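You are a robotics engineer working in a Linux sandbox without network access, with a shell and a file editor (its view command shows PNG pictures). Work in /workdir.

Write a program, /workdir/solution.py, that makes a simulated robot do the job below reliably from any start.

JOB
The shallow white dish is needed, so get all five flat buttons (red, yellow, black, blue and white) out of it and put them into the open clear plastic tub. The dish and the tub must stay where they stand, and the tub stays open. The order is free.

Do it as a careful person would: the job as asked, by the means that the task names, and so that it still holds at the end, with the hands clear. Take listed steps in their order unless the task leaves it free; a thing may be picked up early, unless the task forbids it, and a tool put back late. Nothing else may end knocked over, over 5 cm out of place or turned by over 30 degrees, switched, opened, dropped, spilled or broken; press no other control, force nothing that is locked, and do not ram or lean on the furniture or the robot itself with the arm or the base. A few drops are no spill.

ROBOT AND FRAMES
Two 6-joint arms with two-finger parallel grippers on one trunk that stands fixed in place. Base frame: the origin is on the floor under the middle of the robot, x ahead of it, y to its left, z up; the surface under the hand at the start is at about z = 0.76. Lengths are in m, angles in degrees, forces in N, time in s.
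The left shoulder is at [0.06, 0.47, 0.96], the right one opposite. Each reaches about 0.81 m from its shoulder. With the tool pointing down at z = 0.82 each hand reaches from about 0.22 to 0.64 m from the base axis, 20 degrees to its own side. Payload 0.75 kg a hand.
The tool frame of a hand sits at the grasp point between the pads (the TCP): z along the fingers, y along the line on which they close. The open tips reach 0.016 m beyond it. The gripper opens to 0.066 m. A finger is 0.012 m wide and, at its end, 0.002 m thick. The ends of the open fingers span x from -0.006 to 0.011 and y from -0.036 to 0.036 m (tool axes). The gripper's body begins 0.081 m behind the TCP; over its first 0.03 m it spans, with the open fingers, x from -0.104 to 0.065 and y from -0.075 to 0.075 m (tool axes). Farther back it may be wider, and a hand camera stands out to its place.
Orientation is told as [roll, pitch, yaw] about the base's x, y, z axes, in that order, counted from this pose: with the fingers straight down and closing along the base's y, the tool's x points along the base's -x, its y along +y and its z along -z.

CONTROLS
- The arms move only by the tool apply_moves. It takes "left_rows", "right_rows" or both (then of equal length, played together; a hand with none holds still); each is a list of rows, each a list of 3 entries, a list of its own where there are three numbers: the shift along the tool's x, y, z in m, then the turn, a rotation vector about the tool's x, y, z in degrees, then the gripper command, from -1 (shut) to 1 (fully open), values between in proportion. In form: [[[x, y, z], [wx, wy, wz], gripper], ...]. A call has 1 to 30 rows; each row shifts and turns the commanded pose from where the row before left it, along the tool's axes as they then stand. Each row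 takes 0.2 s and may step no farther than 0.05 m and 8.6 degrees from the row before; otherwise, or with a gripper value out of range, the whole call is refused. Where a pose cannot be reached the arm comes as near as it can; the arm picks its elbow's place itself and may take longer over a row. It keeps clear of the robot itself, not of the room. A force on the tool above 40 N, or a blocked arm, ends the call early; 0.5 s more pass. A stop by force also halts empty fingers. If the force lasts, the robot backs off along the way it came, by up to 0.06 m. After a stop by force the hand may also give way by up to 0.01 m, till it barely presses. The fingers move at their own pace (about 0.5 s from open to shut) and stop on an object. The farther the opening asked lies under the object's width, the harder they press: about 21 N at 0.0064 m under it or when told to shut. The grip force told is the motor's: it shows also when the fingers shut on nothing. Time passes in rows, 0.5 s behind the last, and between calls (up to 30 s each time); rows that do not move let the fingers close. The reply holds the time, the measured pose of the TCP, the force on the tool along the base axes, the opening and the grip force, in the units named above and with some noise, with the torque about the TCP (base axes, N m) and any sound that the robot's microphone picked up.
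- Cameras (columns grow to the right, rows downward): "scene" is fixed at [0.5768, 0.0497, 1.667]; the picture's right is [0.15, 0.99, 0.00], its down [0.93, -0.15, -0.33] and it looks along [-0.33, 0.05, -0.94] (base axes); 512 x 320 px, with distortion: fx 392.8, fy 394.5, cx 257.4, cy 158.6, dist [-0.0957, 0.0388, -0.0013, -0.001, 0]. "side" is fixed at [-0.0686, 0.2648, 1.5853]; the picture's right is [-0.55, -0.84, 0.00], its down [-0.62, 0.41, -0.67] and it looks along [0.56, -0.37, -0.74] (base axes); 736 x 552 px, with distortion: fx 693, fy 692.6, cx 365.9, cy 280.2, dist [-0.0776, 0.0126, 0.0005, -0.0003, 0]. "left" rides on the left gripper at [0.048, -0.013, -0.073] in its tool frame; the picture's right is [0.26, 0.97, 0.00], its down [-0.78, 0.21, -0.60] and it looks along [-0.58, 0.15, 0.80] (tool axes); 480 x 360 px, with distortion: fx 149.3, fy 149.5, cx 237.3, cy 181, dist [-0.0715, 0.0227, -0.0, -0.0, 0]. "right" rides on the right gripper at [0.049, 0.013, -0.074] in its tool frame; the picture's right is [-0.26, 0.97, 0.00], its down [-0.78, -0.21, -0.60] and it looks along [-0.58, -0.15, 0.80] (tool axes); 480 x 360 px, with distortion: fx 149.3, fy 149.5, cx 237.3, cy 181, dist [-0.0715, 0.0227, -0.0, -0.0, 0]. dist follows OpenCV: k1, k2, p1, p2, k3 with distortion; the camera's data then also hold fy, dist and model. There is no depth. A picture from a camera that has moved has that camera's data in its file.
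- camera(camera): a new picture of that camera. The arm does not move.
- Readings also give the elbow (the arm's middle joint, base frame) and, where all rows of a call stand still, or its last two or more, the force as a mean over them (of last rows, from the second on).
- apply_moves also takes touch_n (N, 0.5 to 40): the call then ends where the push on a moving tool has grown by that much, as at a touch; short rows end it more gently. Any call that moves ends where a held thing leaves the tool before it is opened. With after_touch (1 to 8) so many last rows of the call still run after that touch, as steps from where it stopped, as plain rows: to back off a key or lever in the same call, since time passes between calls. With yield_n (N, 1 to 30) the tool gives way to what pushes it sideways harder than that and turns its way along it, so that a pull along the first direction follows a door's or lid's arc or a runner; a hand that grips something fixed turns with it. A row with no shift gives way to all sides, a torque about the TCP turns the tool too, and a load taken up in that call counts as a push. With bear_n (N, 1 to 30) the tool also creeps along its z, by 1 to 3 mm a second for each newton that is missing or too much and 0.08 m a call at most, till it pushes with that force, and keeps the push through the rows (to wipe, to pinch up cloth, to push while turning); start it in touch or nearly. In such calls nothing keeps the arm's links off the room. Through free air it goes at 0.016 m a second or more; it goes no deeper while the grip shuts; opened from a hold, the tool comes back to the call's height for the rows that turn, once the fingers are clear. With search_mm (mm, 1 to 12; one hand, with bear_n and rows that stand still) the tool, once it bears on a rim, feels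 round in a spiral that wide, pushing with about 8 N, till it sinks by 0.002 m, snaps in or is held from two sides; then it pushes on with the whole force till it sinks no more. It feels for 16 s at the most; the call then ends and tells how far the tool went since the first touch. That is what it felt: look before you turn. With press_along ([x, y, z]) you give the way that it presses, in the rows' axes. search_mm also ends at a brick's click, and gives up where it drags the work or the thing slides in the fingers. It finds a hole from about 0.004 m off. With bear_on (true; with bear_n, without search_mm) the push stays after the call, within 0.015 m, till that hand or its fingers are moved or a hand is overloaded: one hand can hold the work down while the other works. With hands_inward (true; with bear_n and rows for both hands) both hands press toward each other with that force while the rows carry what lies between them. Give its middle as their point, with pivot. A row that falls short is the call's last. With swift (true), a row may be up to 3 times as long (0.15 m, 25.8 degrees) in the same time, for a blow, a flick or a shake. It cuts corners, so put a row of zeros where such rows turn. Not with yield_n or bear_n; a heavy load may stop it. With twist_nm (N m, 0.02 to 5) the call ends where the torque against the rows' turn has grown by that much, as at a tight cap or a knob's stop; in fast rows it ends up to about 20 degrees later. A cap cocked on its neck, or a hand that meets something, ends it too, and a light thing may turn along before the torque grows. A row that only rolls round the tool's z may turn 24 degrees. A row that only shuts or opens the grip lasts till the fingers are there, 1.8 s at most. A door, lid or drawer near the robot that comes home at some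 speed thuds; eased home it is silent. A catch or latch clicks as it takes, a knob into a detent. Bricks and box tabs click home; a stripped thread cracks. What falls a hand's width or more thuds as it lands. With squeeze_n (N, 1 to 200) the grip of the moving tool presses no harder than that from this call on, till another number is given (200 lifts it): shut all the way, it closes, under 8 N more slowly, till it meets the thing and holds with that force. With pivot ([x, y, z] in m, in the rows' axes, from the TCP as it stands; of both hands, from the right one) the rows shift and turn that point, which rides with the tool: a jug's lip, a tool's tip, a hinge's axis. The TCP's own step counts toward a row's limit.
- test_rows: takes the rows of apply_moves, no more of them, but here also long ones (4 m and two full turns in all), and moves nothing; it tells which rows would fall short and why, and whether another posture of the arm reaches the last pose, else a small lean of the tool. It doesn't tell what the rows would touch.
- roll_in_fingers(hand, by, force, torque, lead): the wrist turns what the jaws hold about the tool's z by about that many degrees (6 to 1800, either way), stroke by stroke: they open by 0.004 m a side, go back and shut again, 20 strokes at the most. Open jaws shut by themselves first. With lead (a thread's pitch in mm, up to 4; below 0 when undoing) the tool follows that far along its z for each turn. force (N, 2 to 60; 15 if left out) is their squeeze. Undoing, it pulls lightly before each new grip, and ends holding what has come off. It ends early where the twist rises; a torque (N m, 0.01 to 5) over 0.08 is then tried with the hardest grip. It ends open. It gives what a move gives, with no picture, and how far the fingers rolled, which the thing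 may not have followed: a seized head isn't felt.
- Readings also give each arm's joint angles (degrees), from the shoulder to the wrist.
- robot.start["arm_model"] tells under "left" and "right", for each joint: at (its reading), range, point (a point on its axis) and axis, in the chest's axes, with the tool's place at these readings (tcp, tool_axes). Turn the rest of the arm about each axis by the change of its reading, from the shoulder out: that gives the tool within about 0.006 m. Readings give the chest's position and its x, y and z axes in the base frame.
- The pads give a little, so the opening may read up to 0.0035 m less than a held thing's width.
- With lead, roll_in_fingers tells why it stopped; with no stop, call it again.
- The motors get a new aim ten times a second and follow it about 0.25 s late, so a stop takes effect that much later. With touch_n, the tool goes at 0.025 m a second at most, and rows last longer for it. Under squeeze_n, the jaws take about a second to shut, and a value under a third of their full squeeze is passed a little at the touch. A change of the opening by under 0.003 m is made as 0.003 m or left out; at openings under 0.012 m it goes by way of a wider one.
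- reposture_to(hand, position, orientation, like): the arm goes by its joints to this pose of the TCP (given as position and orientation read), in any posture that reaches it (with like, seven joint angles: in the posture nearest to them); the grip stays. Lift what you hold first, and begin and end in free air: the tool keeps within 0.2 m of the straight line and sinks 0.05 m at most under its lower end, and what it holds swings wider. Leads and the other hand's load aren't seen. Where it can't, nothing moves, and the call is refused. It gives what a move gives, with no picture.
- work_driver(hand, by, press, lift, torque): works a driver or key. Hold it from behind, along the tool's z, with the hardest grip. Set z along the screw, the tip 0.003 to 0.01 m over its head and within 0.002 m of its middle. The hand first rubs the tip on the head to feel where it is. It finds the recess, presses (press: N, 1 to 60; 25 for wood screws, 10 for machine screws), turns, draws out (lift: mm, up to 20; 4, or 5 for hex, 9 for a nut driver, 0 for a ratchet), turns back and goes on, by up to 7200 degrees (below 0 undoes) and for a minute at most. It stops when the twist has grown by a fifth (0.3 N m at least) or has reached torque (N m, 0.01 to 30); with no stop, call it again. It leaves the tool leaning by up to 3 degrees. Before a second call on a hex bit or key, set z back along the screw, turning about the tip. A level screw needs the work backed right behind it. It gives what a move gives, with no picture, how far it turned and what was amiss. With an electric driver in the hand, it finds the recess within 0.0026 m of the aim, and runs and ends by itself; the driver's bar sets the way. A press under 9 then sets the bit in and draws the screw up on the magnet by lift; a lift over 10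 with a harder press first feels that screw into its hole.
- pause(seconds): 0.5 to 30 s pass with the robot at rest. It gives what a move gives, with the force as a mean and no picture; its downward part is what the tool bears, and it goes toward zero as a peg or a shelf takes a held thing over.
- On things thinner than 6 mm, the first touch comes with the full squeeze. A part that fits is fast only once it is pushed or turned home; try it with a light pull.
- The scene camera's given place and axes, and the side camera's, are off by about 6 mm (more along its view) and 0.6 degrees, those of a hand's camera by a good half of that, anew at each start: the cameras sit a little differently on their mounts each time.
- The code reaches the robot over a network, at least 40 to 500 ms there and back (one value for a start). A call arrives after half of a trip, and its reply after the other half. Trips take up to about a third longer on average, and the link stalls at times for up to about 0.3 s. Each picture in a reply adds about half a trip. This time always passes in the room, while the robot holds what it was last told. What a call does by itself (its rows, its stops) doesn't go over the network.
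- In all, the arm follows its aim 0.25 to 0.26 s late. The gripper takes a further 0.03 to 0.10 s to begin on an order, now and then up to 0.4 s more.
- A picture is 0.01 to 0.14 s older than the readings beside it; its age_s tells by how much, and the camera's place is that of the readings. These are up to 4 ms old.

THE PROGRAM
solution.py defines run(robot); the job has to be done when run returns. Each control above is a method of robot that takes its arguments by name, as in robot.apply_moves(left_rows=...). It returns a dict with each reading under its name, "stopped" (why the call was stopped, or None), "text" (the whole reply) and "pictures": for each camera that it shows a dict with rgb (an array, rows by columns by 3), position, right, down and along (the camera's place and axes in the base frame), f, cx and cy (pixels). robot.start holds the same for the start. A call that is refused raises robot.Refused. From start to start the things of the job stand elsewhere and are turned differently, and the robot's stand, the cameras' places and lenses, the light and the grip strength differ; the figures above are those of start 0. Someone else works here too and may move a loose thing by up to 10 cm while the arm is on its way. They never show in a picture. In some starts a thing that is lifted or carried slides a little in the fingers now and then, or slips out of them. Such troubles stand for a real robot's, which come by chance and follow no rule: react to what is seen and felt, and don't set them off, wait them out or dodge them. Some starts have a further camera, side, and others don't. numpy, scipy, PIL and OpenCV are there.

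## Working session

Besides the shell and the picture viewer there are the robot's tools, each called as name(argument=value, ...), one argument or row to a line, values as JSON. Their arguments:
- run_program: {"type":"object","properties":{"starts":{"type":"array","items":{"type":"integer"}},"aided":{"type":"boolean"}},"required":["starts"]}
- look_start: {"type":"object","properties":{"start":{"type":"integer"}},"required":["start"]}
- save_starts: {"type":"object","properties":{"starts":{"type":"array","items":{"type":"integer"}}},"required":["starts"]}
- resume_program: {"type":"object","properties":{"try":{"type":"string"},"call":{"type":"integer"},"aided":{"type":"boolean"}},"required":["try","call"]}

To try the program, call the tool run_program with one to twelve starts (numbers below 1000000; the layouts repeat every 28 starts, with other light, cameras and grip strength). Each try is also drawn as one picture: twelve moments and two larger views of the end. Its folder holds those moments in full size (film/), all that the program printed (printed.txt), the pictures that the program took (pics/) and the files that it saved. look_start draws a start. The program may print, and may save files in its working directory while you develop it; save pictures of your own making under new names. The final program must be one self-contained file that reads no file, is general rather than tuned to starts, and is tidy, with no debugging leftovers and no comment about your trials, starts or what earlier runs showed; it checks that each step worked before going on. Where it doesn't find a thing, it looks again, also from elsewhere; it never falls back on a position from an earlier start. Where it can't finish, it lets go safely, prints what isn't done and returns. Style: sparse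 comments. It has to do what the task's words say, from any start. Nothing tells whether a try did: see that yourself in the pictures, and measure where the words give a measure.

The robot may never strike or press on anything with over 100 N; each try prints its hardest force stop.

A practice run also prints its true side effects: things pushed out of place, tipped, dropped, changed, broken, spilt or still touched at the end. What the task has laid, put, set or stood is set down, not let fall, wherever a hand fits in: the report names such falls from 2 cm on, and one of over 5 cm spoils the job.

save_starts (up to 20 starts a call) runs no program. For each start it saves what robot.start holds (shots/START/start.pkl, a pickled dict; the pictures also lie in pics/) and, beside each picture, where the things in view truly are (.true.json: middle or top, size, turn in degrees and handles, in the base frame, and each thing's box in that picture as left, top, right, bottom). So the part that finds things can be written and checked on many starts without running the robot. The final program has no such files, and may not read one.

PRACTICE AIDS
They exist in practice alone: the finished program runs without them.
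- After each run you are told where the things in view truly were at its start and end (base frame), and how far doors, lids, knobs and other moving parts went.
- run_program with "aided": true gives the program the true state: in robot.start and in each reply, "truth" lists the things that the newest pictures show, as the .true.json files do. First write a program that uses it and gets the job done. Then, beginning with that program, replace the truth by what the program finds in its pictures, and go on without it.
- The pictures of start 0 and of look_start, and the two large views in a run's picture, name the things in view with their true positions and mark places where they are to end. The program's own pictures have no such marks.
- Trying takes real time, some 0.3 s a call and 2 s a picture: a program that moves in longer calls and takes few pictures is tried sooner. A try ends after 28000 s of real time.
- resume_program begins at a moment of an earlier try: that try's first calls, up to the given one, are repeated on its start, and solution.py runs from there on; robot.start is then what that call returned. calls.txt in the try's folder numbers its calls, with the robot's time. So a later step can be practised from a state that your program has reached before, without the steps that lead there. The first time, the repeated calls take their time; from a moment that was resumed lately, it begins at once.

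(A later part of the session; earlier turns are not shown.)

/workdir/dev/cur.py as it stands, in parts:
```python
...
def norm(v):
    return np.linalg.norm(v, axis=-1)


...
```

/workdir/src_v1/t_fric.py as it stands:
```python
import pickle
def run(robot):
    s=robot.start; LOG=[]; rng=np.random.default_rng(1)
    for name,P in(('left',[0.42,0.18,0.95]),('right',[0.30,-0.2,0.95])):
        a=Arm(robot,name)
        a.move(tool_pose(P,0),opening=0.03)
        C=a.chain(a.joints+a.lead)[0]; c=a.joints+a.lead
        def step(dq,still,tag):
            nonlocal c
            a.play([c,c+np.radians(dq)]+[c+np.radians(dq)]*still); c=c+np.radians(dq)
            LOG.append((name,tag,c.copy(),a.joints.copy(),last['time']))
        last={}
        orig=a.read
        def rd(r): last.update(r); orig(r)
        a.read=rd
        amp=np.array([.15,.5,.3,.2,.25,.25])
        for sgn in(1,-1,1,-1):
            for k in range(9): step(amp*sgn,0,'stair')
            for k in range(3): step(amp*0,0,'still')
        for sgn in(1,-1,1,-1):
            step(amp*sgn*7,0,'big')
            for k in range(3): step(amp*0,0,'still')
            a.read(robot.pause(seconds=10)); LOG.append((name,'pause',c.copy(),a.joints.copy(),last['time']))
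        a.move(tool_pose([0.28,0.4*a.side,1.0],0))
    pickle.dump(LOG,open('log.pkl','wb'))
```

```bash
cd /workdir; cat src/b_see.py; cat src/t_debug.py; cat build.sh; cat dev/ed.py; cat dev/lib.py; cat dev/geo.py; ls dev runs | head -100
```

```text
@dataclass(frozen=True)
class Shape:
    """A level outline: a rectangle with rounded corners, or a circle."""

    half: tuple
    corner: float

    def distance(self, points):
        beyond = np.abs(points) - (np.array(self.half) - self.corner)
        return norm(np.maximum(beyond, 0)) + np.minimum(beyond.max(-1), 0) - self.corner

    def outline(self, count):
        points = heading(np.arange(count) * 2 * np.pi / count) * np.mean(self.half)
        limit = np.array(self.half) - self.corner
        core = np.clip(points, -limit, limit)
        normals = (points - core) / norm(points - core)[:, None]
        return core + self.corner * normals, normals


BUTTON = Shape((BUTTON_RADIUS, BUTTON_RADIUS), BUTTON_RADIUS)
DISH = Shape((DISH_RADIUS, DISH_RADIUS), DISH_RADIUS)
TUB = Shape((0.0555, 0.0595), 0.022)


@dataclass
class Thing:
    shape: Shape
    xy: np.ndarray
    z: float
    yaw: float = 0.0
    score: float = 0.0
    scale: float = 1.0
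    colour: str = ""
    sighting: tuple = ()

    @property
    def point(self):
        return at_height(self.xy, self.z)

    def distance(self, points):
        """How far the points lie outside the outline, seen from above."""
        return self.shape.distance(turned(np.asarray(points)[..., :2] - self.xy, -self.yaw))


class Shot:
    """A picture, the place it was taken from and the part of it that the fingers leave free."""

    def __init__(self, picture, pose, hidden=()):
        self.pose = pose
        self.lens = np.array([picture["f"], picture.get("fy", picture["f"])])
        self.middle = np.array([picture["cx"], picture["cy"]])
        self.dist = picture.get("dist", [0] * 5)
        self.tones = cv2.GaussianBlur(np.float32(picture["rgb"]), (0, 0), 0.5) + 10
        hues = np.log(self.tones[::4, ::4].reshape(-1, 3))
        hues -= hues.mean(1, keepdims=True)
        self.cast = np.median(hues[norm(hues) <= np.percentile(norm(hues), 50)], 0)
        self.free = np.zeros(self.tones.shape[:2], np.float32)
        self.free[3:-3, 3:-3] = 1
        for corners in hidden:
            cv2.fillConvexPoly(self.free, cv2.convexHull(self.pixels(corners).round().astype(np.int32)), 0)

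    def pixels(self, points, pose=None):
        local = carry(np.linalg.inv(self.pose if pose is None else pose), points)
        x, y = np.moveaxis(local[..., :2] / np.maximum(local[..., 2:], 0.2 * norm(local)[..., None]), -1, 0)
        k1, k2, p1, p2, k3 = self.dist
        r = x * x + y * y
        bulge = 1 + r * (k1 + r * (k2 + r * k3))
        bent = np.stack([x * bulge + 2 * p1 * x * y + p2 * (r + 2 * x * x),
                         y * bulge + 2 * p2 * x * y + p1 * (r + 2 * y * y)], -1)
        return bent * self.lens + self.middle

    def grain(self, point):
        """The size of a pixel on a level surface at that point."""
        (a, b), (c, d) = self.pixels(point + 0.001 * np.eye(3)[:2]) - self.pixels(point)
        return 0.001 / max(np.sqrt(abs(a * d - b * c)), 1e-3)

    def sample(self, xy, z):
        pixels = np.float32(self.pixels(at_height(xy, z)))
        tones = cv2.remap(self.tones, pixels, None, cv2.INTER_CUBIC, borderMode=cv2.BORDER_REPLICATE)
        return np.log(np.maximum(tones, 5)), cv2.remap(self.free, pixels, None, cv2.INTER_NEAREST)

    def tone(self, thing, scales):
        """The median tone on scaled copies of the thing's outline."""
        points = turned(thing.shape.outline(40)[0], thing.yaw)
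        tones, free = self.sample(thing.xy + np.array(scales)[:, None, None] * points, thing.z)
        return np.median(tones[free >= free.max()], 0) - self.cast

    def shows(self, thing):
        return self.sample(thing.xy + thing.shape.outline(24)[0][None], thing.z)[1].mean()


def grid(centre, half, cell):
    steps = [np.arange(-n, n + 1) * cell for n in np.int32(np.broadcast_to(half, 2) / cell)]
    return np.stack(np.meshgrid(*steps, indexing="ij"), -1) + centre


def peaks(score, apart, least):
    found = np.argwhere((score == ndimage.maximum_filter(score, int(apart) | 1)) & (score > least))
    return sorted(found, key=lambda index: -score[tuple(index)])


def match(shot, shape, z, centre, half, cell, yaws=(0,), scales=(0.96, 1, 1.04), least=0.3):
    """Places at height z where edges run along the shape's outline, best first."""
    extent = 1.3 * max(shape.half) + 3 * cell
    places = grid(centre, np.add(half, extent), cell)
    tones, free = shot.sample(places, z)
    along, across = np.gradient(cv2.GaussianBlur(tones, (0, 0), 0.7), axis=(0, 1))
    weight = free / ((along ** 2 + across ** 2).sum(-1) + 3 * (0.005 * min(1, cell / 0.001)) ** 2)
    cosine, sine = (along ** 2 - across ** 2).sum(-1) * weight, (2 * along * across).sum(-1) * weight
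    trials, scores = [(yaw, scale) for yaw in yaws for scale in scales], []
    for yaw, scale in trials:
        distance = shape.distance(turned(grid(0, extent, cell), -yaw) / scale)
        angle = 2 * np.arctan2(*np.gradient(distance)[::-1])
        band = np.exp(-0.5 * (distance / (0.8 * cell)) ** 2)
        band /= band.sum()
        agreement, seen = (cv2.filter2D(cosine, -1, band * np.cos(angle)) + cv2.filter2D(sine, -1, band * np.sin(angle)),
                           cv2.filter2D(free, -1, band))
        scores.append(agreement / np.maximum(seen, 0.7))
    best, which = np.max(scores, 0), np.argmax(scores, 0)
    return [Thing(shape, places[i, j], z, trials[which[i, j]][0], float(best[i, j]), trials[which[i, j]][1])
            for i, j in peaks(best, 1.2 * shape.half[0] / cell, least) if (np.abs(places[i, j] - centre) <= half).all()]


def sharpen(shot, thing):
    """Fit the thing's outline to the nearest edges; returns the share of it that they confirm."""
    grain = shot.grain(thing.point)
    points, normals = thing.shape.outline(96 if thing.shape != BUTTON else 32)
    size = np.mean(thing.shape.half)
    for width in (3.0, 2.0, 1.5):
        arms, out = turned(points, thing.yaw), turned(normals, thing.yaw)
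        span = max(width * grain, 0.02 * width * size)
        offsets = np.linspace(-span, span, 25)
        tones, free = shot.sample((thing.xy + thing.scale * arms)[:, None] + offsets[:, None] * out[:, None], thing.z)
        strength = norm(np.gradient(ndimage.gaussian_filter1d(np.exp(tones), 1, axis=1), axis=1))
        edges = offsets[(strength * np.exp(-0.7 * (offsets / span) ** 2)).argmax(1)]
        effect = np.c_[out, arms[:, 0] * out[:, 1] - arms[:, 1] * out[:, 0], (arms * out).sum(1)]
        miss, seen, tolerance = edges, free.min(1), max(0.5 * grain, 0.012 * size)
        for _ in range(5):
            weighed = effect.T * seen / (1 + (miss / tolerance) ** 2)
            change = np.linalg.solve(weighed @ effect + np.diag([0.1, 0.1, size ** 2, size ** 2]), weighed @ edges)
            miss = edges - effect @ change
        thing.xy, thing.yaw, thing.scale = thing.xy + change[:2], thing.yaw + change[2], thing.scale + change[3]
    return float(np.mean(seen * (np.abs(miss) < 1.5 * tolerance)))


def pale_rims(shot, z, centre, half, others):
    """Places ringed by a bright ridge, as a white button's rim shows on a white ground."""
    cell = 0.0007
    places = grid(centre, np.add(half, 0.016), cell)
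    tones, free = shot.sample(places, z)
    grey, free = tones.mean(-1), cv2.erode(free, np.ones((5, 5)))
    for other in others:
        free[other.distance(places) < 0.002] = 0
    around = cv2.GaussianBlur(grey * free, (0, 0), 2.5) / (cv2.GaussianBlur(free, (0, 0), 2.5) + 1e-6)
    detail = free * np.tanh((grey - around) / 0.06)
    radius = norm(grid(0, 0.013, cell))
    inner, rim, outer = (np.exp(-((radius - ring) / 0.0014) ** 2) for ring in (0.0064, 0.0088, 0.0111))
    ridge = rim - 0.6 * outer - 0.35 * inner
    energy = cv2.filter2D(detail ** 2 + 0.15 ** 2, -1, np.float32((radius > 0.005) & (radius < 0.0125)))
    score = cv2.filter2D(detail, -1, ridge) / np.sqrt(energy * (ridge ** 2).sum())
    found = []
    for i, j in peaks(score, 0.012 / cell, 0.44):
        if norm(places[i, j] - centre) <= half:
            near = np.s_[i - 3:i + 4, j - 3:j + 4]
            weight = np.maximum(score[near] - 0.6 * score[i, j], 0).ravel()
            middle = np.average(places[near].reshape(-1, 2), 0, weight)
            found.append(Thing(BUTTON, middle, z, score=float(score[i, j]), colour="white"))
    return found


def find_dish(shot, centre, half):
    for dish in match(shot, DISH, DISH_RIM, centre, half, 0.002, least=0.7)[:3]:
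        confirmed, inside = sharpen(shot, dish), shot.tone(dish, (0.7, 0.8, 0.9))
        if confirmed > 0.55 and np.ptp(inside) < 0.3 and inside.mean() > shot.tone(dish, (1.1, 1.2)).mean() + 0.1:
            return dish
    return None


def find_tub(shot, centre, half, dish):
    found = []
    for tub in match(shot, TUB, TUB_RIM, centre, half, 0.002, np.radians(np.arange(0, 180, 5)), (1,), 0.5)[:5]:
        confirmed = sharpen(shot, tub)
        tub.score *= confirmed / max(float(shot.shows(tub)), 0.7)
        red, _, blue = shot.tone(tub, (0.5, 0.7, 0.85))
        if tub.score > 0.55 and abs(tub.scale - 1) < 0.08 and blue > red and tub.distance(dish.xy) > 0.04:
            found.append(tub)
    return max(found, key=lambda tub: tub.score, default=None)


def ground(xy, dish):
    return DISH_FLOOR if dish.distance(xy) < -0.005 else TABLE


def colour_of(shot, button, on_white):
    red, green, blue = inside = shot.tone(button, (0.5, 0.7, 0.85))
    tints = {"red": (red - green) / 0.9 - max(green - blue, 0) / 2, "yellow": (green - blue) / 0.9, "blue": blue - red}
    if max(tints.values()) > 0.3:
        return max(tints, key=tints.get)
    lighter = inside.mean() - shot.tone(button, (1.25, 1.4)).mean()
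    return "white" if lighter > (-0.25 if on_white else 0.15) else "black"


def find_buttons(shot, centre, half, dish):
    """Buttons near the centre, each at the height of what it lies on, the surest last."""
    z, found = DISH_FLOOR + BUTTON_HEIGHT / 2, []
    cell = float(np.clip(0.7 * shot.grain(at_height(centre, z)), 0.001, 0.0014))
    for button in match(shot, BUTTON, z, centre, half, cell, scales=(0.92, 1, 1.08), least=0.66)[:12]:
        in_dish = ground(button.xy, dish) > TABLE
        if sharpen(shot, button) > 0.7 and 0.82 < button.scale < 1.18:
            button.colour = colour_of(shot, button, in_dish)
            if button.colour != "white" or (not in_dish and button.score > 0.75):
                found.append(button)
    if norm(dish.xy - centre) < np.max(half) + DISH_RADIUS:
        found += pale_rims(shot, DISH_FLOOR + BUTTON_HEIGHT, dish.xy, DISH_FLAT + 0.002, found)
    for button in found:
        z = ground(button.xy, dish) + button.z - DISH_FLOOR
        button.xy, button.z = on_level(shot.pose[:3, 3], button.point - shot.pose[:3, 3], z), z
    return sorted(found, key=lambda button: button.score)


def bare_table(shot, places, dish):
    """For each place of a grid, how far the plain surface that the dish stands on runs on round it."""
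    cell = norm(places[1, 0] - places[0, 0])
    tones, free = shot.sample(places, TABLE)
    slope = norm(np.concatenate(np.gradient(cv2.GaussianBlur(tones, (0, 0), 1.2), axis=(0, 1)), -1))
    round_dish = np.abs(dish.distance(places) - 0.04) < 0.025
    limit = max(3.5 * np.percentile(slope[round_dish], 35), 0.02)
    marks, _ = ndimage.label(slope > limit, np.ones((3, 3)))
    edges = (marks > 0) & (np.bincount(marks.ravel())[marks] * cell ** 2 > 0.009 ** 2)
    room = ndimage.distance_transform_edt(~edges & (free > 0)) * cell
    labels, _ = ndimage.label(room > 0.012)
    return room * (labels == np.bincount(labels[round_dish & (labels > 0)], minlength=1).argmax()) * (labels > 0)


import pickle, time
_T0 = time.time()
_LOG = open("log.txt", "w"); _SHOTS = []; _T = {}
def _p(*a): print(*a, file=_LOG, flush=True)
def _f(v, k=1000): return np.round(np.asarray(v, float) * k, 1).tolist()
def _wrap(cls, name, show):
    fn = getattr(cls, name)
    def inner(self, *a, **k):
        r = fn(self, *a, **k)
        _p(f"[{_T.get('t', 0):.0f} c{_T.get('n', 0)}] {name}", show(self, r, *a, **k))
        return r
    setattr(cls, name, inner)
class _Robot:
    def __init__(s, r): s.r = r; s.start = r.start
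    def apply_moves(s, **k):
        o = s.r.apply_moves(**k); _T['t'] = o['time']; _T['n'] = _T.get('n', 0) + 1; _T['o'] = o; return o
    def camera(s, **k):
        o = s.r.camera(**k); _T['n'] = _T.get('n', 0) + 1; _T['pic'] = o['pictures'][k['camera']]; _T['truth'] = o.get('truth'); return o
_wrap(Arm, "move", lambda a, r, *g, **k: f"{a.name[0]} to {_f(g[-1][:3, 3])} yaw {np.degrees(yaw_and_lean(g[-1])[0]):.0f} lean {np.degrees(norm(yaw_and_lean(g[-1])[1])):.0f} err {_f(a.position - g[-1][:3, 3])} rot {_f(turn_of(a.pose[:3, :3] @ g[-1][:3, :3].T), 57.3)} gap {a.gap * 1000:.1f} F {_T['o'][a.name + '_force']} {k.get('touch_n', '')} {a.stopped or ''}")
_wrap(Arm, "grip", lambda a, r, *g, **k: f"{a.name[0]} gap {a.gap * 1000:.1f} at {_f(a.position)} {_T['o'][a.name + '_grasp_force']} F {_T['o'][a.name + '_force']} {k} {a.stopped or ''}")
_wrap(Arm, "calibrate", lambda a, r: f"{a.name[0]} n{len(a.matches)} j {_f(a.error[:6], 57.3)} s {_f(a.error[6:12])} {_f(a.error[12:], 57.3)} rms {np.sqrt(np.mean([(a.locate(x, a.error) - a.locate(y, a.error)) ** 2 for x, y in a.matches])) * 1000:.2f}")
def _shot(a, r):
    _SHOTS.append(dict(hand=a.name, joints=a.joints, gap=a.gap, error=a.error, pic=_T['pic'], truth=_T['truth'], n=_T['n'])); return len(_SHOTS) - 1
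_wrap(Arm, "shot", _shot)
_wrap(Job, "look", lambda j, r, *a, **k: " ".join(f"{c}{_f(b.xy)}{b.score:.2f}" for c, b in r.items()))
_wrap(Job, "survey", lambda j, r: f"{r} dish {j.dish and _f(j.dish.xy)} tub {j.tub and _f(j.tub.xy)} {j.tub and round(j.tub.score, 2)} cpu {time.process_time():.0f} wall {time.time() - _T0:.0f}")
for _n in ("pick", "deliver", "set_down", "calibrate"):
    _wrap(Job, _n, lambda j, r, a, *b: f"==== {a.name} {b} -> {r} tub {_f(j.tub.xy)} {j.tub.score:.2f} {j.tub.scale:.3f} done {sorted(j.done)} lying {sorted(j.lying)} holds {a.holds()}")
_wrap(Job, "search", lambda j, r: f"==== lying {[(c, _f(b.xy)) for c, b in j.lying.items()]} done {sorted(j.done)}")
_wrap(Job, "dismiss", lambda j, r, c: f"==== {c}")
_wrap(Arm, "touch_down", lambda a, r, g: f"{r} at {_f(a.position - g[:3, 3])} F {_T['o'][a.name + '_force']}")
_run = run
def run(robot):
    try:
        _run(_Robot(robot))
    finally:
        pickle.dump(dict(start=robot.start, shots=_SHOTS), open("shots.pkl", "wb"))
#!/bin/bash
cd /workdir; cat src/[a-s]_*.py > solution.py; for f in "$@"; do cat src/t_$f.py >> solution.py; done; python -m py_compile solution.py
def sub(f,a,b,n=1):
    f='/workdir/src/'+{'a':'a_base.py','b':'b_see.py','c':'c_body.py','d':'d_arm.py','e':'e_job.py','t':'t_debug.py'}[f]
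    s=open(f).read(); assert s.count(a)==n,(f,a,s.count(a)); open(f,'w').write(s.replace(a,b))
import sys,glob,os
src=''.join(open(f).read() for f in sorted(glob.glob('/workdir/src/[a-s]_*.py')))
open('/workdir/dev/cur.py','w').write(src)
from cur import *
from data import *
np.set_printoptions(suppress=True,precision=2,linewidth=190)
class Fake:
    def __init__(s,start): s.start=start
def tr(truth,name): return [t for t in truth if t['name']==name]
def hidden(a,joints,gap):
    pose=a.true_pose(joints,a.error); out=[]
    for s in(-1,1):
        out.append(carry(pose,[[x*w,s*(gap/2+y),z] for z,w,t in((TIP,.006,.002),(-.05,.024,.028)) for x in(-1,1) for y in(0,t)]))
    return out
import numpy as np, cv2, pickle, json, glob
from scipy.spatial.transform import Rotation as Rot
R0=np.diag([-1.,1.,-1.])
def rot(rpy): return Rot.from_euler('xyz',rpy,degrees=True).as_matrix()@R0
def axes(p):
    A=np.array([p['right'],p['down'],p['along']],float); u,_,v=np.linalg.svd(A); return u@v
def projc(p,Q):
    x=Q[...,0]/Q[...,2]; y=Q[...,1]/Q[...,2]; k1,k2,p1,p2,k3=p['dist']; r=x*x+y*y
    s=1+r*(k1+r*(k2+r*k3))
    return np.stack([p['f']*(x*s+2*p1*x*y+p2*(r+2*x*x))+p['cx'],p['fy']*(y*s+p1*(r+2*y*y)+2*p2*x*y)+p['cy']],-1)
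def proj(p,P): return projc(p,(np.asarray(P)-p['position'])@axes(p).T)
def ortho(p,z,x0,x1,y0,y1,res):
    X,Y=np.meshgrid(np.arange(x1,x0,-res),np.arange(y1,y0,-res),indexing='ij')
    uv=proj(p,np.stack([X,Y,X*0+z],-1)).astype(np.float32)
    return cv2.remap(p['rgb'],uv[...,0],uv[...,1],cv2.INTER_CUBIC)
def truth(i):
    th={}
    for f in glob.glob(f'/workdir/shots/{i}/pics/*.true.json'):
        for t in json.load(open(f))['things']: th[t['name']]=t
    return th
dev:
ba.py
cands.pkl
cur.py
data.py
ed.py
geo.py
lag.py
lib.py
obs004_0.pkl
obs004_1.pkl
obs004_19.pkl
obs004_8.pkl
pnp.py
sheet0.png
sheet1.png
summ.py
t1.py
t10.py
t11.py
t12.py
t13.py
t14.py
t2.py
t3.py
t4.py
t5.py
t6.py
t7.py
t8.py
t9.py
v.png
v2.png
z.png
z2.png

runs:
003_start0
004_start0
004_start1
004_start19
004_start8
005_start0
006_start3
006_start8
007_start17
007_start2
007_start25
008_start0
008_start1
008_start10
008_start13
008_start18
008_start19
008_start2
008_start21
008_start5
008_start6
008_start7
008_start9
009_start1
009_start3
010_start1
010_start3
011_start0
011_start11
011_start12
011_start2
011_start7
011_start9
012_start0
012_start11
012_start12
012_start2
012_start37
012_start45
012_start7
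012_start9
```

View /workdir/start0/pics/000_side.png

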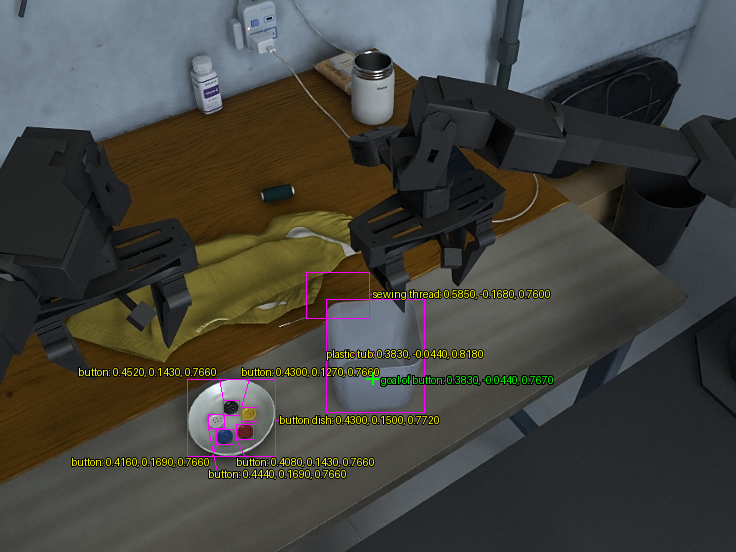

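```bash
cd /workdir; cat src/t_fric.py; cat dev/t13.py; cat dev/t14.py; cat dev/data.py; cat dev/t8.py
```

```text
import pickle
def run(robot):
    LOG=[]; rng=np.random.default_rng(int(robot.start['left_position'][0]*1e4))
    arms=[Arm(robot,'right'),Arm(robot,'left')]; last={}
    def hook(a):
        orig,play=a.read,a.play
        def rd(r): last.clear(); last.update(r); orig(r)
        def pl(aims,**k):
            q0,c0=a.joints,a.aim; ok=play(aims,**k); n=a.name
            LOG.append(dict(hand=n,tag=tag,q0=q0,c0=c0,aims=aims,c=a.aim,q=a.joints,F=np.r_[last[n+'_force'],last[n+'_ft_torque']],t=last['time'],stop=a.stopped,k=k,text=last['text']))
            return ok
        a.read,a.play=rd,pl
    tag='park'
    for a in arms: hook(a)
    for a in arms: a.move(tool_pose([.28,.4*a.side,1.0],0),opening=.03)
    for a in arms:
        for k in range(3):
            xy=np.array([rng.uniform(.28,.44),a.side*rng.uniform(0.0,.15)])
            P=a.within_reach(tool_pose(at_height(xy,.98),a.bearing(xy)+rng.uniform(-1.6,1.6)))
            tag='far'; a.move(P)
            tag='down'; P=shifted(P,[0,0,-.035]); a.move(P,step=.02)
            tag='down'; P=shifted(P,[*rng.uniform(-.003,.003,2),-.009]); a.move(P,step=.004)
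            tag='side'; P=shifted(P,[*rng.uniform(-.003,.003,2),0]); a.move(P,step=.004)
            tag='down'; P=shifted(P,[0,0,-.004]); a.move(P,step=.004)
            tag='still'; a.grip(.03,rows=2)
            tag='up'; a.move(shifted(P,[0,0,.04]),step=.02)
        xy=np.array([.42,.38*a.side]); P=tool_pose(at_height(xy,.95),a.bearing(xy)+rng.uniform(-1,1))
        tag='far'; a.move(P); tag='down'; a.move(shifted(P,[0,0,-.158]),step=.02)
        tag='stair'; lead=a.aim-a.joints; G=a.pose; q=a.joints
        for k in range(1,14):
            q=a.solve(shifted(G,[0,0,-.002*k]),q); a.play([q+lead])
        tag='lift'; a.move(shifted(a.pose,[0,0,.04]),step=.02)
        tag='down'; a.move(shifted(a.pose,[0,0,-.032]),step=.02)
        tag='bear'; a.grip(.03,rows=6,bear_n=2)
        tag='after'; a.move(shifted(a.pose,[0,0,.04]),step=.02)
        tag='after'; a.move(shifted(a.pose,[0,0,-.02]),step=.02)
        tag='after'; a.travel(tool_pose([.28,.4*a.side,1.0],0))
    pickle.dump(dict(start={k:v for k,v in robot.start.items()},log=LOG),open('log.pkl','wb'))
from t12 import *
def skew(v): return np.array([[0,-v[2],v[1]],[v[2],0,-v[0]],[-v[1],v[0],0]])
for i in S:
    for n in('left','right'):
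        D,a,R=rows(i,n); P0=a.chain(a.joints)[0]; X=[];Y=[];Jn=[]
        for e,s in R:
            P,J=a.chain(e['c']); G=np.eye(6); G[:3,3:]=-skew(P[:3,3]-P0[:3,3]); M=np.linalg.solve(J,G); rr=norm(a.wrist(P)[:2])-.5
            for j in range(6):
                if s[j]:
                    x=np.zeros(20); x[:6]=-M[j]; x[6+j]=1; x[12+j]=s[j]
                    if j==1: x[18]=rr*s[j]; x[19]=rr
                    w=.4 if e['tag']=='stair' else 1
                    X.append(x*w); Y.append((e['c']-e['q'])[j]*w); Jn.append(j)
        X=np.array(X);Y=np.array(Y);Jn=np.array(Jn)
        pr=np.diag(np.r_[[.1]*3,[.03]*3,3,.01,.01,3,.01,3,[.01]*6,.001,.001])
        x=np.linalg.lstsq(np.vstack([X,pr]),np.r_[Y,np.zeros(20)],rcond=None)[0]; r=np.degrees(Y-X@x)
        print(i,n[0],'ori',D['start'][n+'_orientation'],'off',(x[:3]*1000).round(1),np.degrees(x[3:6]),'cen',np.degrees(x[[7,8,10]]),'half',np.degrees(x[12:18]),np.degrees(x[18:]).round(1),'rms',np.array([np.sqrt(np.mean(r[Jn==j]**2)) for j in range(6)]))
print(D['log'][0]['text'][:1500])
from t12 import *
import collections
F=np.radians([.16,1.15,.4,.12,.2,.2])
DATA=[rows(i,n) for i in S for n in('left','right')]
def trial(gain,sag2,rev,far_gain=1,show=False):
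    E=collections.defaultdict(list)
    for D,a,R in DATA:
        sag=lambda q: np.array([0,sag2,0,0,0,0])*a.chain(q)[1][2]
        cen=-sag(a.joints)+np.radians([0,-.45,0,0,0,0]); fr=F.copy(); last=np.zeros(6)
        for e,s in R:
            miss=(e['c']-e['q']-sag(e['q'])-cen-s*fr)*(s!=0); J=a.chain(e['q'])[1]
            E[e['tag']].append((J@miss)[:3]*1000)
            far=e['tag'] in('far','park')
            g=far_gain if far else gain
            r=(s*last<0)*(not far)*rev
            fr=np.clip(fr+g*r*s*miss,.5*F,1.6*F); cen=cen+g*(1-r)*miss
            last=np.where(s!=0,s,last)
    return ' '.join(f"{k} {np.sqrt(np.mean(np.array(v)[:,:2]**2)*2):.1f}/{np.sqrt(np.mean(np.array(v)[:,2]**2)):.1f}"+(f"(max {np.abs(v).max(0).round(0)})" if show else '') for k,v in E.items())
print('none',trial(0,0,0,0,True)); print('sag',trial(0,.052,0,0,True))
for g in(.3,.5,.8):
  for rev in(0,.5):
    for fg in (.5,1): print(g,rev,fg,trial(g,.052,rev,fg))
print(trial(.5,.052,.5,.5,True))
import pickle,glob,re,numpy as np,cv2
def logs():
    out={}
    for f in sorted(glob.glob('/workdir/runs/00[68]_start*/log.pkl')):
        i=int(re.search(r'start(\d+)',f).group(1)); out[i]=pickle.load(open(f,'rb'))
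    return dict(sorted(out.items()))
def tile(ims,n):
    h=max(i.shape[0] for i in ims); w=max(i.shape[1] for i in ims)
    out=np.zeros((h*((len(ims)+n-1)//n),w*n,3),np.uint8)
    for k,i in enumerate(ims):
        if i.ndim==2: i=np.dstack([i]*3)
        out[k//n*h:k//n*h+i.shape[0],k%n*w:k%n*w+i.shape[1]]=i
    return out
def save(name,im): cv2.imwrite('/workdir/dev/'+name,im[...,::-1])
def label(im,t):
    im=np.ascontiguousarray(im).copy(); cv2.putText(im,str(t),(3,14),0,.45,(255,0,0),1); return im
from lib import *
import geo,time
ang=np.radians(-90+72*np.arange(5)); L=logs(); ims=[]
for i in range(28):
    st=pickle.load(open(f'../shots/{i}/start.pkl','rb')); J=Job(Fake(st)); T=geo.truth(i)
    J.dish=dish=Thing(DISH,np.array(T['button dish']['centre'][:2]),DISH_RIM); J.tub=tub=Thing(TUB,np.array(T['plastic tub']['centre'][:2]),TUB_RIM,np.radians(T['plastic tub']['yaw']))
    msg=f"{i} {dish.xy} {tub.xy} falls "+' '.join(f"{plan_release(a,tub)[1]*1000:.0f}" for a in J.arms); t0=time.time()
    J.lying={c:Thing(BUTTON,dish.xy+.0232*heading(x),.766,colour=c) for c,x in zip(COLOURS,ang)}
    while J.lying:
        ch=J.choose()
        if ch is None: msg+=' none'; break
        p=J.plan(*ch); msg+=f" {ch[0].name[0]}{p[0]:.1f}/{np.degrees(norm(yaw_and_lean(p[1])[1])):.0f}/{p[2]*1000:.0f}"; del J.lying[ch[1]]
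    t1=time.time()
    p=L[i]['log'][0]['pic'] if i in L else None
    if p is None:
        import cur
        old=cur.bare_table; cur.bare_table=lambda s,pl,d: np.minimum(pl[...,0]-.265,.51-pl[...,0])
    else: J.overview=Shot(p,camera_pose(p))
    xy=J.handover_spot()
    if p is None: cur.bare_table=old
    if xy is not None:
        msg+=f" | {'' if p else '~'}spot {np.round(xy*1000)} tub {tub.distance(xy)*1000:.0f} dish {dish.distance(xy)*1000:.0f} "
        for a in J.arms:
            q=plan_grasp(a,xy,dish,tub,[]); msg+=f" {a.name[0]}{q[0]:.1f}/{np.degrees(norm(yaw_and_lean(q[1])[1])):.0f}/{clear_of_tub(carry(q[1],whole_hand(q[2])),tub)*1000:.0f}"
    print(msg,f"{t1-t0:.1f}s {time.time()-t1:.1f}s")
```

```bash
cd /workdir; head -c 9000 runs/011_start7/log.txt; ls runs/011_start7
```

```text
[3 c1] move r to [280.0, -400.0, 1000.0] yaw 0 lean 0 err [-0.1, 0.1, 3.6] rot [1.3, -1.3, 0.1] gap 65.9 F [10.7, 3.7, 4.5]  
[5 c2] move l to [280.0, 400.0, 1000.0] yaw 0 lean 0 err [-1.0, 0.9, 3.1] rot [-0.7, -1.5, 0.1] gap 65.9 F [11.7, -4.9, 4.5]  
[5 c3] survey True dish [432.3, 145.3] tub [309.3, -33.5] 0.86 cpu 1 wall 14
[5 c4] search ==== lying [('white', [628.6, -351.3]), ('yellow', [434.5, 123.4]), ('blue', [419.8, 164.4]), ('red', [411.3, 138.7]), ('black', [455.4, 138.5])] done []
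[12 c5] move r to [628.6, -351.3, 927.0] yaw 12 lean 5 err [0.7, 3.0, -4.8] rot [0.3, 0.1, -0.1] gap 31.0 F [-29.9, -6.3, -5.7]  
[12 c6] shot 0
[12 c6] look 
[12 c6] dismiss ==== white
[12 c6] calibrate ==== right ('white', np.float64(0.0)) -> False tub [309.3, -33.5] 0.86 0.977 done [] lying ['black', 'blue', 'red', 'yellow'] holds False
[15 c7] move r to [280.0, -400.0, 1000.0] yaw 0 lean 0 err [-2.5, -6.3, 10.6] rot [0.3, -1.0, 0.1] gap 31.0 F [11.6, 2.4, 2.7]  
[15 c8] survey True dish [432.3, 145.3] tub [309.4, -33.5] 0.87 cpu 4 wall 40
[15 c9] search ==== lying [('yellow', [434.6, 123.5]), ('blue', [419.8, 164.4]), ('red', [411.4, 138.8]), ('black', [455.4, 138.6]), ('white', [445.1, 163.4])] done []
[21 c10] move l to [432.3, 145.3, 927.0] yaw -41 lean 0 err [-1.8, 1.3, 0.6] rot [0.2, -0.1, -0.1] gap 31.0 F [-15.0, 13.8, -2.7]  
[21 c11] shot 1
[21 c11] look white[445.6, 169.0]0.72 yellow[435.9, 127.9]0.96 red[413.4, 142.1]0.96 blue[420.5, 168.4]0.96 black[456.9, 144.1]0.98
[24 c12] move l to [452.0, 167.9, 927.0] yaw -101 lean 0 err [-0.2, -1.6, 0.5] rot [-0.1, 0.3, -0.3] gap 31.0 F [-12.9, 9.9, -1.0]  
[24 c13] shot 2
[24 c13] look white[451.2, 167.7]0.74 blue[426.4, 167.1]0.91 red[419.4, 141.3]0.92 yellow[442.0, 126.9]0.93 black[461.9, 142.8]0.98
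[29 c14] move l to [412.6, 122.7, 927.0] yaw 18 lean 0 err [-0.4, 0.2, -0.9] rot [0.1, -0.1, -0.2] gap 31.0 F [6.6, -5.8, -3.7]  
[29 c15] shot 3
[29 c15] look white[441.3, 165.6]0.78 yellow[430.6, 123.7]0.94 red[409.1, 138.4]0.95 blue[416.0, 164.8]0.97 black[452.7, 140.9]0.99
[32 c16] move l to [432.3, 145.3, 927.0] yaw -41 lean 0 err [0.2, 0.4, -0.9] rot [-0.1, 0.1, -0.0] gap 31.0 F [15.6, -13.8, -1.0]  
[32 c17] shot 4
[32 c17] look white[445.8, 168.6]0.79 yellow[435.9, 127.1]0.94 blue[420.0, 168.1]0.95 red[413.9, 141.9]0.96 black[457.0, 143.8]0.98
[32 c17] calibrate ==== left ('white', np.float64(0.0)) -> False tub [309.4, -33.5] 0.87 0.978 done [] lying ['black', 'blue', 'red', 'white', 'yellow'] holds False
[35 c18] move l to [280.0, 400.0, 1000.0] yaw 0 lean 0 err [-0.8, 0.7, 5.9] rot [-0.4, -0.9, -0.2] gap 31.0 F [12.1, -5.5, 2.5]  
[35 c19] survey True dish [432.3, 145.3] tub [309.4, -33.4] 0.86 cpu 8 wall 92
[41 c20] move l to [432.3, 145.3, 927.0] yaw -41 lean 0 err [-4.5, 4.9, -0.1] rot [0.1, 0.2, -0.1] gap 31.0 F [-15.0, 13.6, -3.7]  
[41 c21] shot 5
[41 c21] look white[445.8, 168.9]0.76 yellow[436.1, 127.2]0.94 blue[420.0, 168.5]0.95 red[413.9, 142.1]0.96 black[457.0, 144.0]0.98
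[44 c22] move l to [452.0, 167.9, 927.0] yaw -101 lean 0 err [1.6, -3.3, -1.9] rot [0.0, 0.2, -0.5] gap 31.0 F [-17.5, 11.8, -2.4]  
[44 c23] shot 6
[44 c23] look white[450.9, 167.5]0.76 yellow[442.4, 126.1]0.91 red[419.4, 141.4]0.92 blue[425.8, 167.4]0.93 black[461.6, 143.0]0.99
[49 c24] move l to [412.6, 122.7, 927.0] yaw 18 lean 0 err [0.1, -2.6, -3.3] rot [0.3, 0.3, -0.3] gap 31.0 F [14.3, -11.9, 0.4]  
[49 c25] shot 7
[49 c25] look white[441.0, 165.6]0.73 yellow[431.7, 123.1]0.92 red[408.6, 138.6]0.94 black[452.6, 141.0]0.96 blue[415.2, 164.6]0.97
[52 c26] move l to [432.3, 145.3, 927.0] yaw -41 lean 0 err [-1.7, 1.7, -1.4] rot [-0.1, 0.1, -0.3] gap 31.0 F [16.9, -15.7, 0.9]  
[52 c27] shot 8
[52 c27] look white[446.1, 168.8]0.76 red[413.3, 141.8]0.94 blue[420.6, 168.0]0.94 yellow[435.0, 127.1]0.95 black[457.3, 143.7]0.98
[52 c27] calibrate ==== left ('red', np.float64(0.0)) -> False tub [309.4, -33.4] 0.86 0.978 done [] lying ['black', 'blue', 'red', 'white', 'yellow'] holds False
[55 c28] move l to [280.0, 400.0, 1000.0] yaw 0 lean 0 err [-4.4, 1.7, 6.9] rot [-0.4, -1.1, -0.5] gap 31.0 F [11.4, -5.6, 2.4]  
[55 c29] survey True dish [432.3, 145.4] tub [309.3, -33.5] 0.87 cpu 11 wall 140
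[60 c30] move l to [432.3, 145.4, 927.0] yaw -41 lean 0 err [-5.3, 0.5, 3.6] rot [-0.2, -0.2, -0.2] gap 31.0 F [-15.6, 13.9, -3.0]  
[60 c31] shot 9
[60 c31] look white[445.6, 168.7]0.77 yellow[435.2, 127.5]0.95 blue[420.8, 168.1]0.96 red[413.5, 142.1]0.96 black[456.8, 144.0]0.98
[64 c32] move l to [452.0, 168.0, 927.0] yaw -101 lean 0 err [0.6, -1.6, 0.2] rot [0.1, 0.3, -0.1] gap 31.0 F [-16.9, 12.8, -3.6]  
[64 c33] shot 10
[64 c33] look white[451.3, 167.7]0.73 blue[426.2, 167.3]0.87 yellow[442.2, 126.8]0.91 red[419.6, 141.4]0.94 black[461.9, 143.0]0.97
[68 c34] move l to [412.6, 122.8, 927.0] yaw 18 lean 0 err [-0.8, -1.3, -2.1] rot [-0.0, -0.0, -0.4] gap 31.0 F [15.7, -14.5, -0.8]  
[68 c35] shot 11
[68 c35] look white[440.9, 165.7]0.62 yellow[431.8, 123.6]0.93 red[408.7, 138.8]0.95 blue[415.2, 164.7]0.97 black[452.6, 141.3]0.99
[71 c36] move l to [432.3, 145.4, 927.0] yaw -41 lean 0 err [0.7, -0.4, 0.7] rot [-0.0, 0.1, -0.1] gap 31.0 F [7.2, -7.4, -2.2]  
[71 c37] shot 12
[71 c37] look white[445.3, 168.8]0.76 red[413.1, 142.0]0.93 yellow[434.6, 126.7]0.94 blue[419.6, 167.9]0.97 black[456.7, 143.8]0.97
[71 c37] calibrate ==== left ('yellow', np.float64(0.0)) -> False tub [309.3, -33.5] 0.87 0.977 done [] lying ['black', 'blue', 'red', 'white', 'yellow'] holds False
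[74 c38] move l to [280.0, 400.0, 1000.0] yaw 0 lean 0 err [-3.1, 0.4, 4.4] rot [-0.3, -0.7, -0.1] gap 31.0 F [12.6, -5.0, 2.3]  
[74 c39] survey True dish [432.3, 145.4] tub [309.4, -33.5] 0.87 cpu 14 wall 187
[80 c40] move l to [432.3, 145.4, 927.0] yaw -41 lean 0 err [-3.0, 5.7, 0.4] rot [0.1, 0.2, -0.0] gap 31.0 F [-14.4, 12.8, -2.4]  
[80 c41] shot 13
[80 c41] look white[445.9, 168.8]0.77 blue[420.5, 168.3]0.95 yellow[436.2, 127.8]0.95 red[414.0, 141.9]0.96 black[457.0, 143.9]0.98
[83 c42] move l to [452.0, 168.0, 927.0] yaw -101 lean 0 err [2.2, -3.1, 1.5] rot [-0.2, 0.0, -0.1] gap 31.0 F [-14.5, 10.5, -2.7]  
[83 c43] shot 14
[83 c43] look white[451.3, 167.5]0.67 blue[426.3, 166.8]0.90 yellow[442.3, 126.7]0.93 red[419.3, 140.9]0.95 black[461.8, 142.8]0.97
[88 c44] move l to [412.6, 122.7, 927.0] yaw 18 lean 0 err [-1.8, -0.6, -4.0] rot [0.3, 0.3, 0.0] gap 31.0 F [7.6, -5.8, -4.3]  
[88 c45] shot 15
[88 c45] look white[440.9, 166.1]0.67 yellow[430.9, 123.8]0.93 red[408.9, 138.6]0.96 blue[415.9, 165.3]0.96 black[452.7, 141.2]0.98
[91 c46] move l to [432.3, 145.4, 927.0] yaw -41 lean 0 err [-0.4, -1.3, -0.8] rot [0.0, -0.1, -0.0] gap 31.0 F [12.5, -11.8, -1.3]  
[91 c47] shot 16
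[91 c47] look white[445.3, 169.2]0.80 blue[420.0, 168.2]0.95 yellow[436.1, 126.3]0.95 red[413.3, 142.0]0.96 black[456.7, 143.9]0.98
[91 c47] calibrate ==== left ('blue', np.float64(0.0)) -> False tub [309.4, -33.5] 0.87 0.977 done [] lying ['black', 'blue', 'red', 'white', 'yellow'] holds False
[94 c48] move l to [280.0, 400.0, 1000.0] yaw 0 lean 0 err [-2.8, 1.2, 6.9] rot [-0.5, -1.1, -0.4] gap 31.0 F [12.2, -5.4, 2.1]  
[94 c49] survey True dish [432.3, 145.4] tub [309.3, -33.5] 0.87 cpu 17 wall 233
[99 c50] move l to [432.3, 145.4, 927.0] yaw -41 lean 0 err [1.3, -2.0, 0.6] rot [-0.1, 0.1, 0.2] gap 31.0 F [-15.3, 13.6, -2.5]  
[99 c51] shot 17
[99 c51] look white[445.6, 169.0]0.77 yellow[435.9, 127.2]0.93 blue[420.3, 168.0]0.96 red[413.6, 141.7]0.96 black[456.8, 143.8]0.98
[102 c52] move l to [452.0, 168.0, 927.0] yaw -101 lean 0 err [-2.0, -1.1, -0.5] rot [0.0, 0.1, -0.3] gap 31.0 F [17.3, -14.4, 1.5]  
[102 c53] shot 18
[102 c53] look white[451.1, 167.8]0.74 yellow[442.3, 126.7]0.91 blue[426.2, 167.0]0.91 red[419.5, 141.3]0.94 black[461.8, 143.0]0.98
[107 c54] move l to [412.6, 122.7, 927.0] yaw 18 lean 0 err [-2.4, 0.9, 2.1] rot [-0.3, 0.1, -0.1] gap 31.0 F [-10.1, 10.4, -4.1]  
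[107 c55] shot 19
[107 c55] look white[441.2, 166.3]0.69 yellow[432.1, 124.2]0.95 blue[416.3, 165.3]0.96 red[409.0, 139.1]0.97 black[452.8, 141.2]0.99
[110 c56] move l to [432.3, 145.4, 927.0] yaw -41 lean 0 err [-0.1, 0.5, 5.4] rot [0.0, -0.3, 0.1] gap 31.0 F [-12.0, 9.3, -0.7]  
[110 c57] shot 20
[110 c57] look white[445.8, 169.0]0.73 yellow[435.5, 128.2]0.95 red[413.7, 142.0]0.95 black[456.9, 144.0]0.97 blue[420.5, 168.6]0.98
[110 c57] calibrate ==== left ('black', np.float64(0.0)) -> False tub [309.3, -33.5] 0.87 0.978 done [] lying ['black', 'blue', 'red', 'white', 'yellow'] holds False
[113 c58] move l to [280.0, 400.0, 1000.0] yaw 0 lean 0 err [-2.8, 1.4, 5.5] rot [-0.4, -1.0, -0.1] gap 31.0 F [12.2, -6.2, 2.4]  
[113 c59] survey True dish [432.3, 145.3] tub [309.4, -33.5] 0.87 cpu 20 wall 281
[119 c60] move l to [432.3, 145.3, 927.0] yaw -15 lean 0 err [-2.1, -1.4, 3.9] rot [0.1, -0.0, -0.1] gap 31.0 F [-14.6, 14.7, -3.9]  
[119 c61] shot 21
[119 c61] look white[443.8, 168.2]0.70 yellow[434.4, 126.3]0.94 red[412.0, 141.4]0.95 blue[417.9, 167.1]0.96 black[455.1, 143.3]0.98
[122 ccalls.txt
film
film.png
log.txt
pics
printed.txt
shots.pkl
solution.py
```

```bash
cd /workdir; cat src/[a-s]_*.py > /tmp/cur.py; diff runs/011_start7/solution.py /tmp/cur.py | grep -v '^< *_\|^< *def _' | head -220; grep -c . runs/011_start7/log.txt; grep '====' runs/011_start7/log.txt | cut -c1-150 | head -50
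```

```text
444d443
<         self.lead = np.zeros(6)
446a446
>         self.aim = self.joints
527,528c527
<         joints, lead, begin = self.joints, self.lead, self.pose
<         aims = [joints + lead]
---
>         joints, lead, begin, aims = self.joints, self.aim - self.joints, self.pose, []
543,544c542,543
<         path = [aims[0]]
<         for a, b in zip(aims, aims[1:]):
---
>         path = [self.aim]
>         for a, b in zip(path + aims, aims):
556c555
<         self.lead = np.clip(0 if self.stopped else path[-1] - self.joints, LEAD_BACK, LEAD_FORWARD)
---
>         self.aim = self.joints if self.stopped else path[-1]
561c560
<         return self.play([self.joints + self.lead] * (rows + 1), **guard)
---
>         return self.play([self.aim] * rows, **guard)
958,996d956
< 
< 
< import pickle, time
<     fn = getattr(cls, name)
<     def inner(self, *a, **k):
<         r = fn(self, *a, **k)
<         return r
<     setattr(cls, name, inner)
< class _Robot:
<     def apply_moves(s, **k):
<         o = s.r.apply_moves(**k); _T['t'] = o['time']; _T['n'] = _T.get('n', 0) + 1; _T['o'] = o; return o
<     def camera(s, **k):
<         o = s.r.camera(**k); _T['n'] = _T.get('n', 0) + 1; _T['pic'] = o['pictures'][k['camera']]; _T['truth'] = o.get('truth'); return o
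< for _n in ("pick", "deliver", "set_down", "calibrate"):
< def run(robot):
<     try:
<     finally:
<         pickle.dump(dict(start=robot.start, shots=_SHOTS), open("shots.pkl", "wb"))
326
[5 c4] search ==== lying [('white', [628.6, -351.3]), ('yellow', [434.5, 123.4]), ('blue', [419.8, 164.4]), ('red', [411.3, 138.7]), ('black', [455.4,
[12 c6] dismiss ==== white
[12 c6] calibrate ==== right ('white', np.float64(0.0)) -> False tub [309.3, -33.5] 0.86 0.977 done [] lying ['black', 'blue', 'red', 'yellow'] holds 
[15 c9] search ==== lying [('yellow', [434.6, 123.5]), ('blue', [419.8, 164.4]), ('red', [411.4, 138.8]), ('black', [455.4, 138.6]), ('white', [445.1,
[32 c17] calibrate ==== left ('white', np.float64(0.0)) -> False tub [309.4, -33.5] 0.87 0.978 done [] lying ['black', 'blue', 'red', 'white', 'yellow
[52 c27] calibrate ==== left ('red', np.float64(0.0)) -> False tub [309.4, -33.4] 0.86 0.978 done [] lying ['black', 'blue', 'red', 'white', 'yellow']
[71 c37] calibrate ==== left ('yellow', np.float64(0.0)) -> False tub [309.3, -33.5] 0.87 0.977 done [] lying ['black', 'blue', 'red', 'white', 'yello
[91 c47] calibrate ==== left ('blue', np.float64(0.0)) -> False tub [309.4, -33.5] 0.87 0.977 done [] lying ['black', 'blue', 'red', 'white', 'yellow'
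[110 c57] calibrate ==== left ('black', np.float64(0.0)) -> False tub [309.3, -33.5] 0.87 0.978 done [] lying ['black', 'blue', 'red', 'white', 'yello
[130 c67] calibrate ==== left ('yellow', np.float64(0.45464871341284085)) -> False tub [309.4, -33.5] 0.87 0.977 done [] lying ['black', 'blue', 'red'
[150 c77] calibrate ==== left ('red', np.float64(0.45464871341284085)) -> False tub [309.4, -33.5] 0.85 0.978 done [] lying ['black', 'blue', 'red', '
[169 c87] calibrate ==== left ('blue', np.float64(0.45464871341284085)) -> False tub [309.4, -33.5] 0.85 0.978 done [] lying ['black', 'blue', 'red', 
[189 c97] calibrate ==== left ('white', np.float64(0.45464871341284085)) -> False tub [309.4, -33.4] 0.87 0.978 done [] lying ['black', 'blue', 'red',
[208 c107] calibrate ==== left ('black', np.float64(0.45464871341284085)) -> False tub [309.4, -33.5] 0.84 0.976 done [] lying ['black', 'blue', 'red'
[231 c119] calibrate ==== left ('red', np.float64(-0.3784012476539641)) -> True tub [309.3, -33.4] 0.86 0.978 done [] lying ['black', 'blue', 'red', '
[251 c130] pick ==== left ('red',) -> True tub [309.3, -33.4] 0.86 0.978 done [] lying ['black', 'blue', 'white', 'yellow'] holds True
[260 c135] deliver ==== left () -> None tub [307.2, -34.3] 0.69 0.990 done ['red'] lying ['black', 'blue', 'white', 'yellow'] holds False
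[285 c148] pick ==== left ('yellow',) -> True tub [309.4, -33.5] 0.85 0.977 done ['red'] lying ['black', 'blue', 'white'] holds True
[295 c154] deliver ==== left () -> None tub [306.9, -35.3] 0.76 0.998 done ['red', 'yellow'] lying ['black', 'blue', 'white'] holds False
[320 c167] pick ==== left ('blue',) -> True tub [309.4, -33.5] 0.86 0.977 done ['red', 'yellow'] lying ['black', 'white'] holds True
[331 c173] deliver ==== left () -> None tub [307.7, -34.4] 0.68 0.989 done ['blue', 'red', 'yellow'] lying ['black', 'white'] holds False
[361 c190] pick ==== left ('white',) -> True tub [309.5, -33.5] 0.85 0.977 done ['blue', 'red', 'yellow'] lying ['black'] holds True
[372 c196] deliver ==== left () -> None tub [306.5, -35.3] 0.74 0.996 done ['blue', 'red', 'white', 'yellow'] lying ['black'] holds False
[396 c209] pick ==== left ('black',) -> True tub [309.4, -33.5] 0.86 0.977 done ['blue', 'red', 'white', 'yellow'] lying [] holds True
[406 c215] deliver ==== left () -> None tub [307.4, -35.2] 0.67 0.999 done ['black', 'blue', 'red', 'white', 'yellow'] lying [] holds False
```

```bash
cd /workdir/dev; cat > t15.py <<'E'
import pickle,glob,numpy as np
seen=set()
for f in sorted(glob.glob('../runs/011_start*/shots.pkl')):
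    D=pickle.load(open(f,'rb'))
    for s in D['shots']:
        T=s['truth'] or []
        d=[t for t in T if t['name']=='button dish']
        if not d: continue
        c=np.array(d[0]['centre'])
        for t in T:
            if 'button' in t['name'] and 'dish' not in t['name'] and 'goal' not in t['name']:
                p=np.array(t['centre']); r=np.linalg.norm(p[:2]-c[:2])
                if .027<r<.06: seen.add((round(r*1000),round(p[2]*1000,1),round(t['size'][2]*1000) if 'size' in t else 0))
print(sorted(seen)); print(d[0]); print([t for t in T if t['name']=='button'][:1])
E
python t15.py
```

```text
[(30, np.float64(766.0), 4), (30, np.float64(775.0), 4), (31, np.float64(766.0), 4), (32, np.float64(766.0), 4), (33, np.float64(766.0), 4)]
{'name': 'button dish', 'centre': [0.473, 0.01, 0.772], 'size': [0.116, 0.113, 0.023], 'yaw': -96.0, 'tilt': 0, 'foot_top_z': [0.76, 0.783]}
[{'name': 'button', 'centre': [0.448, -0.116, 0.777], 'size': [0.022, 0.021, 0.004], 'yaw': 129.0, 'tilt': 0, 'foot_top_z': [0.775, 0.778]}]
```

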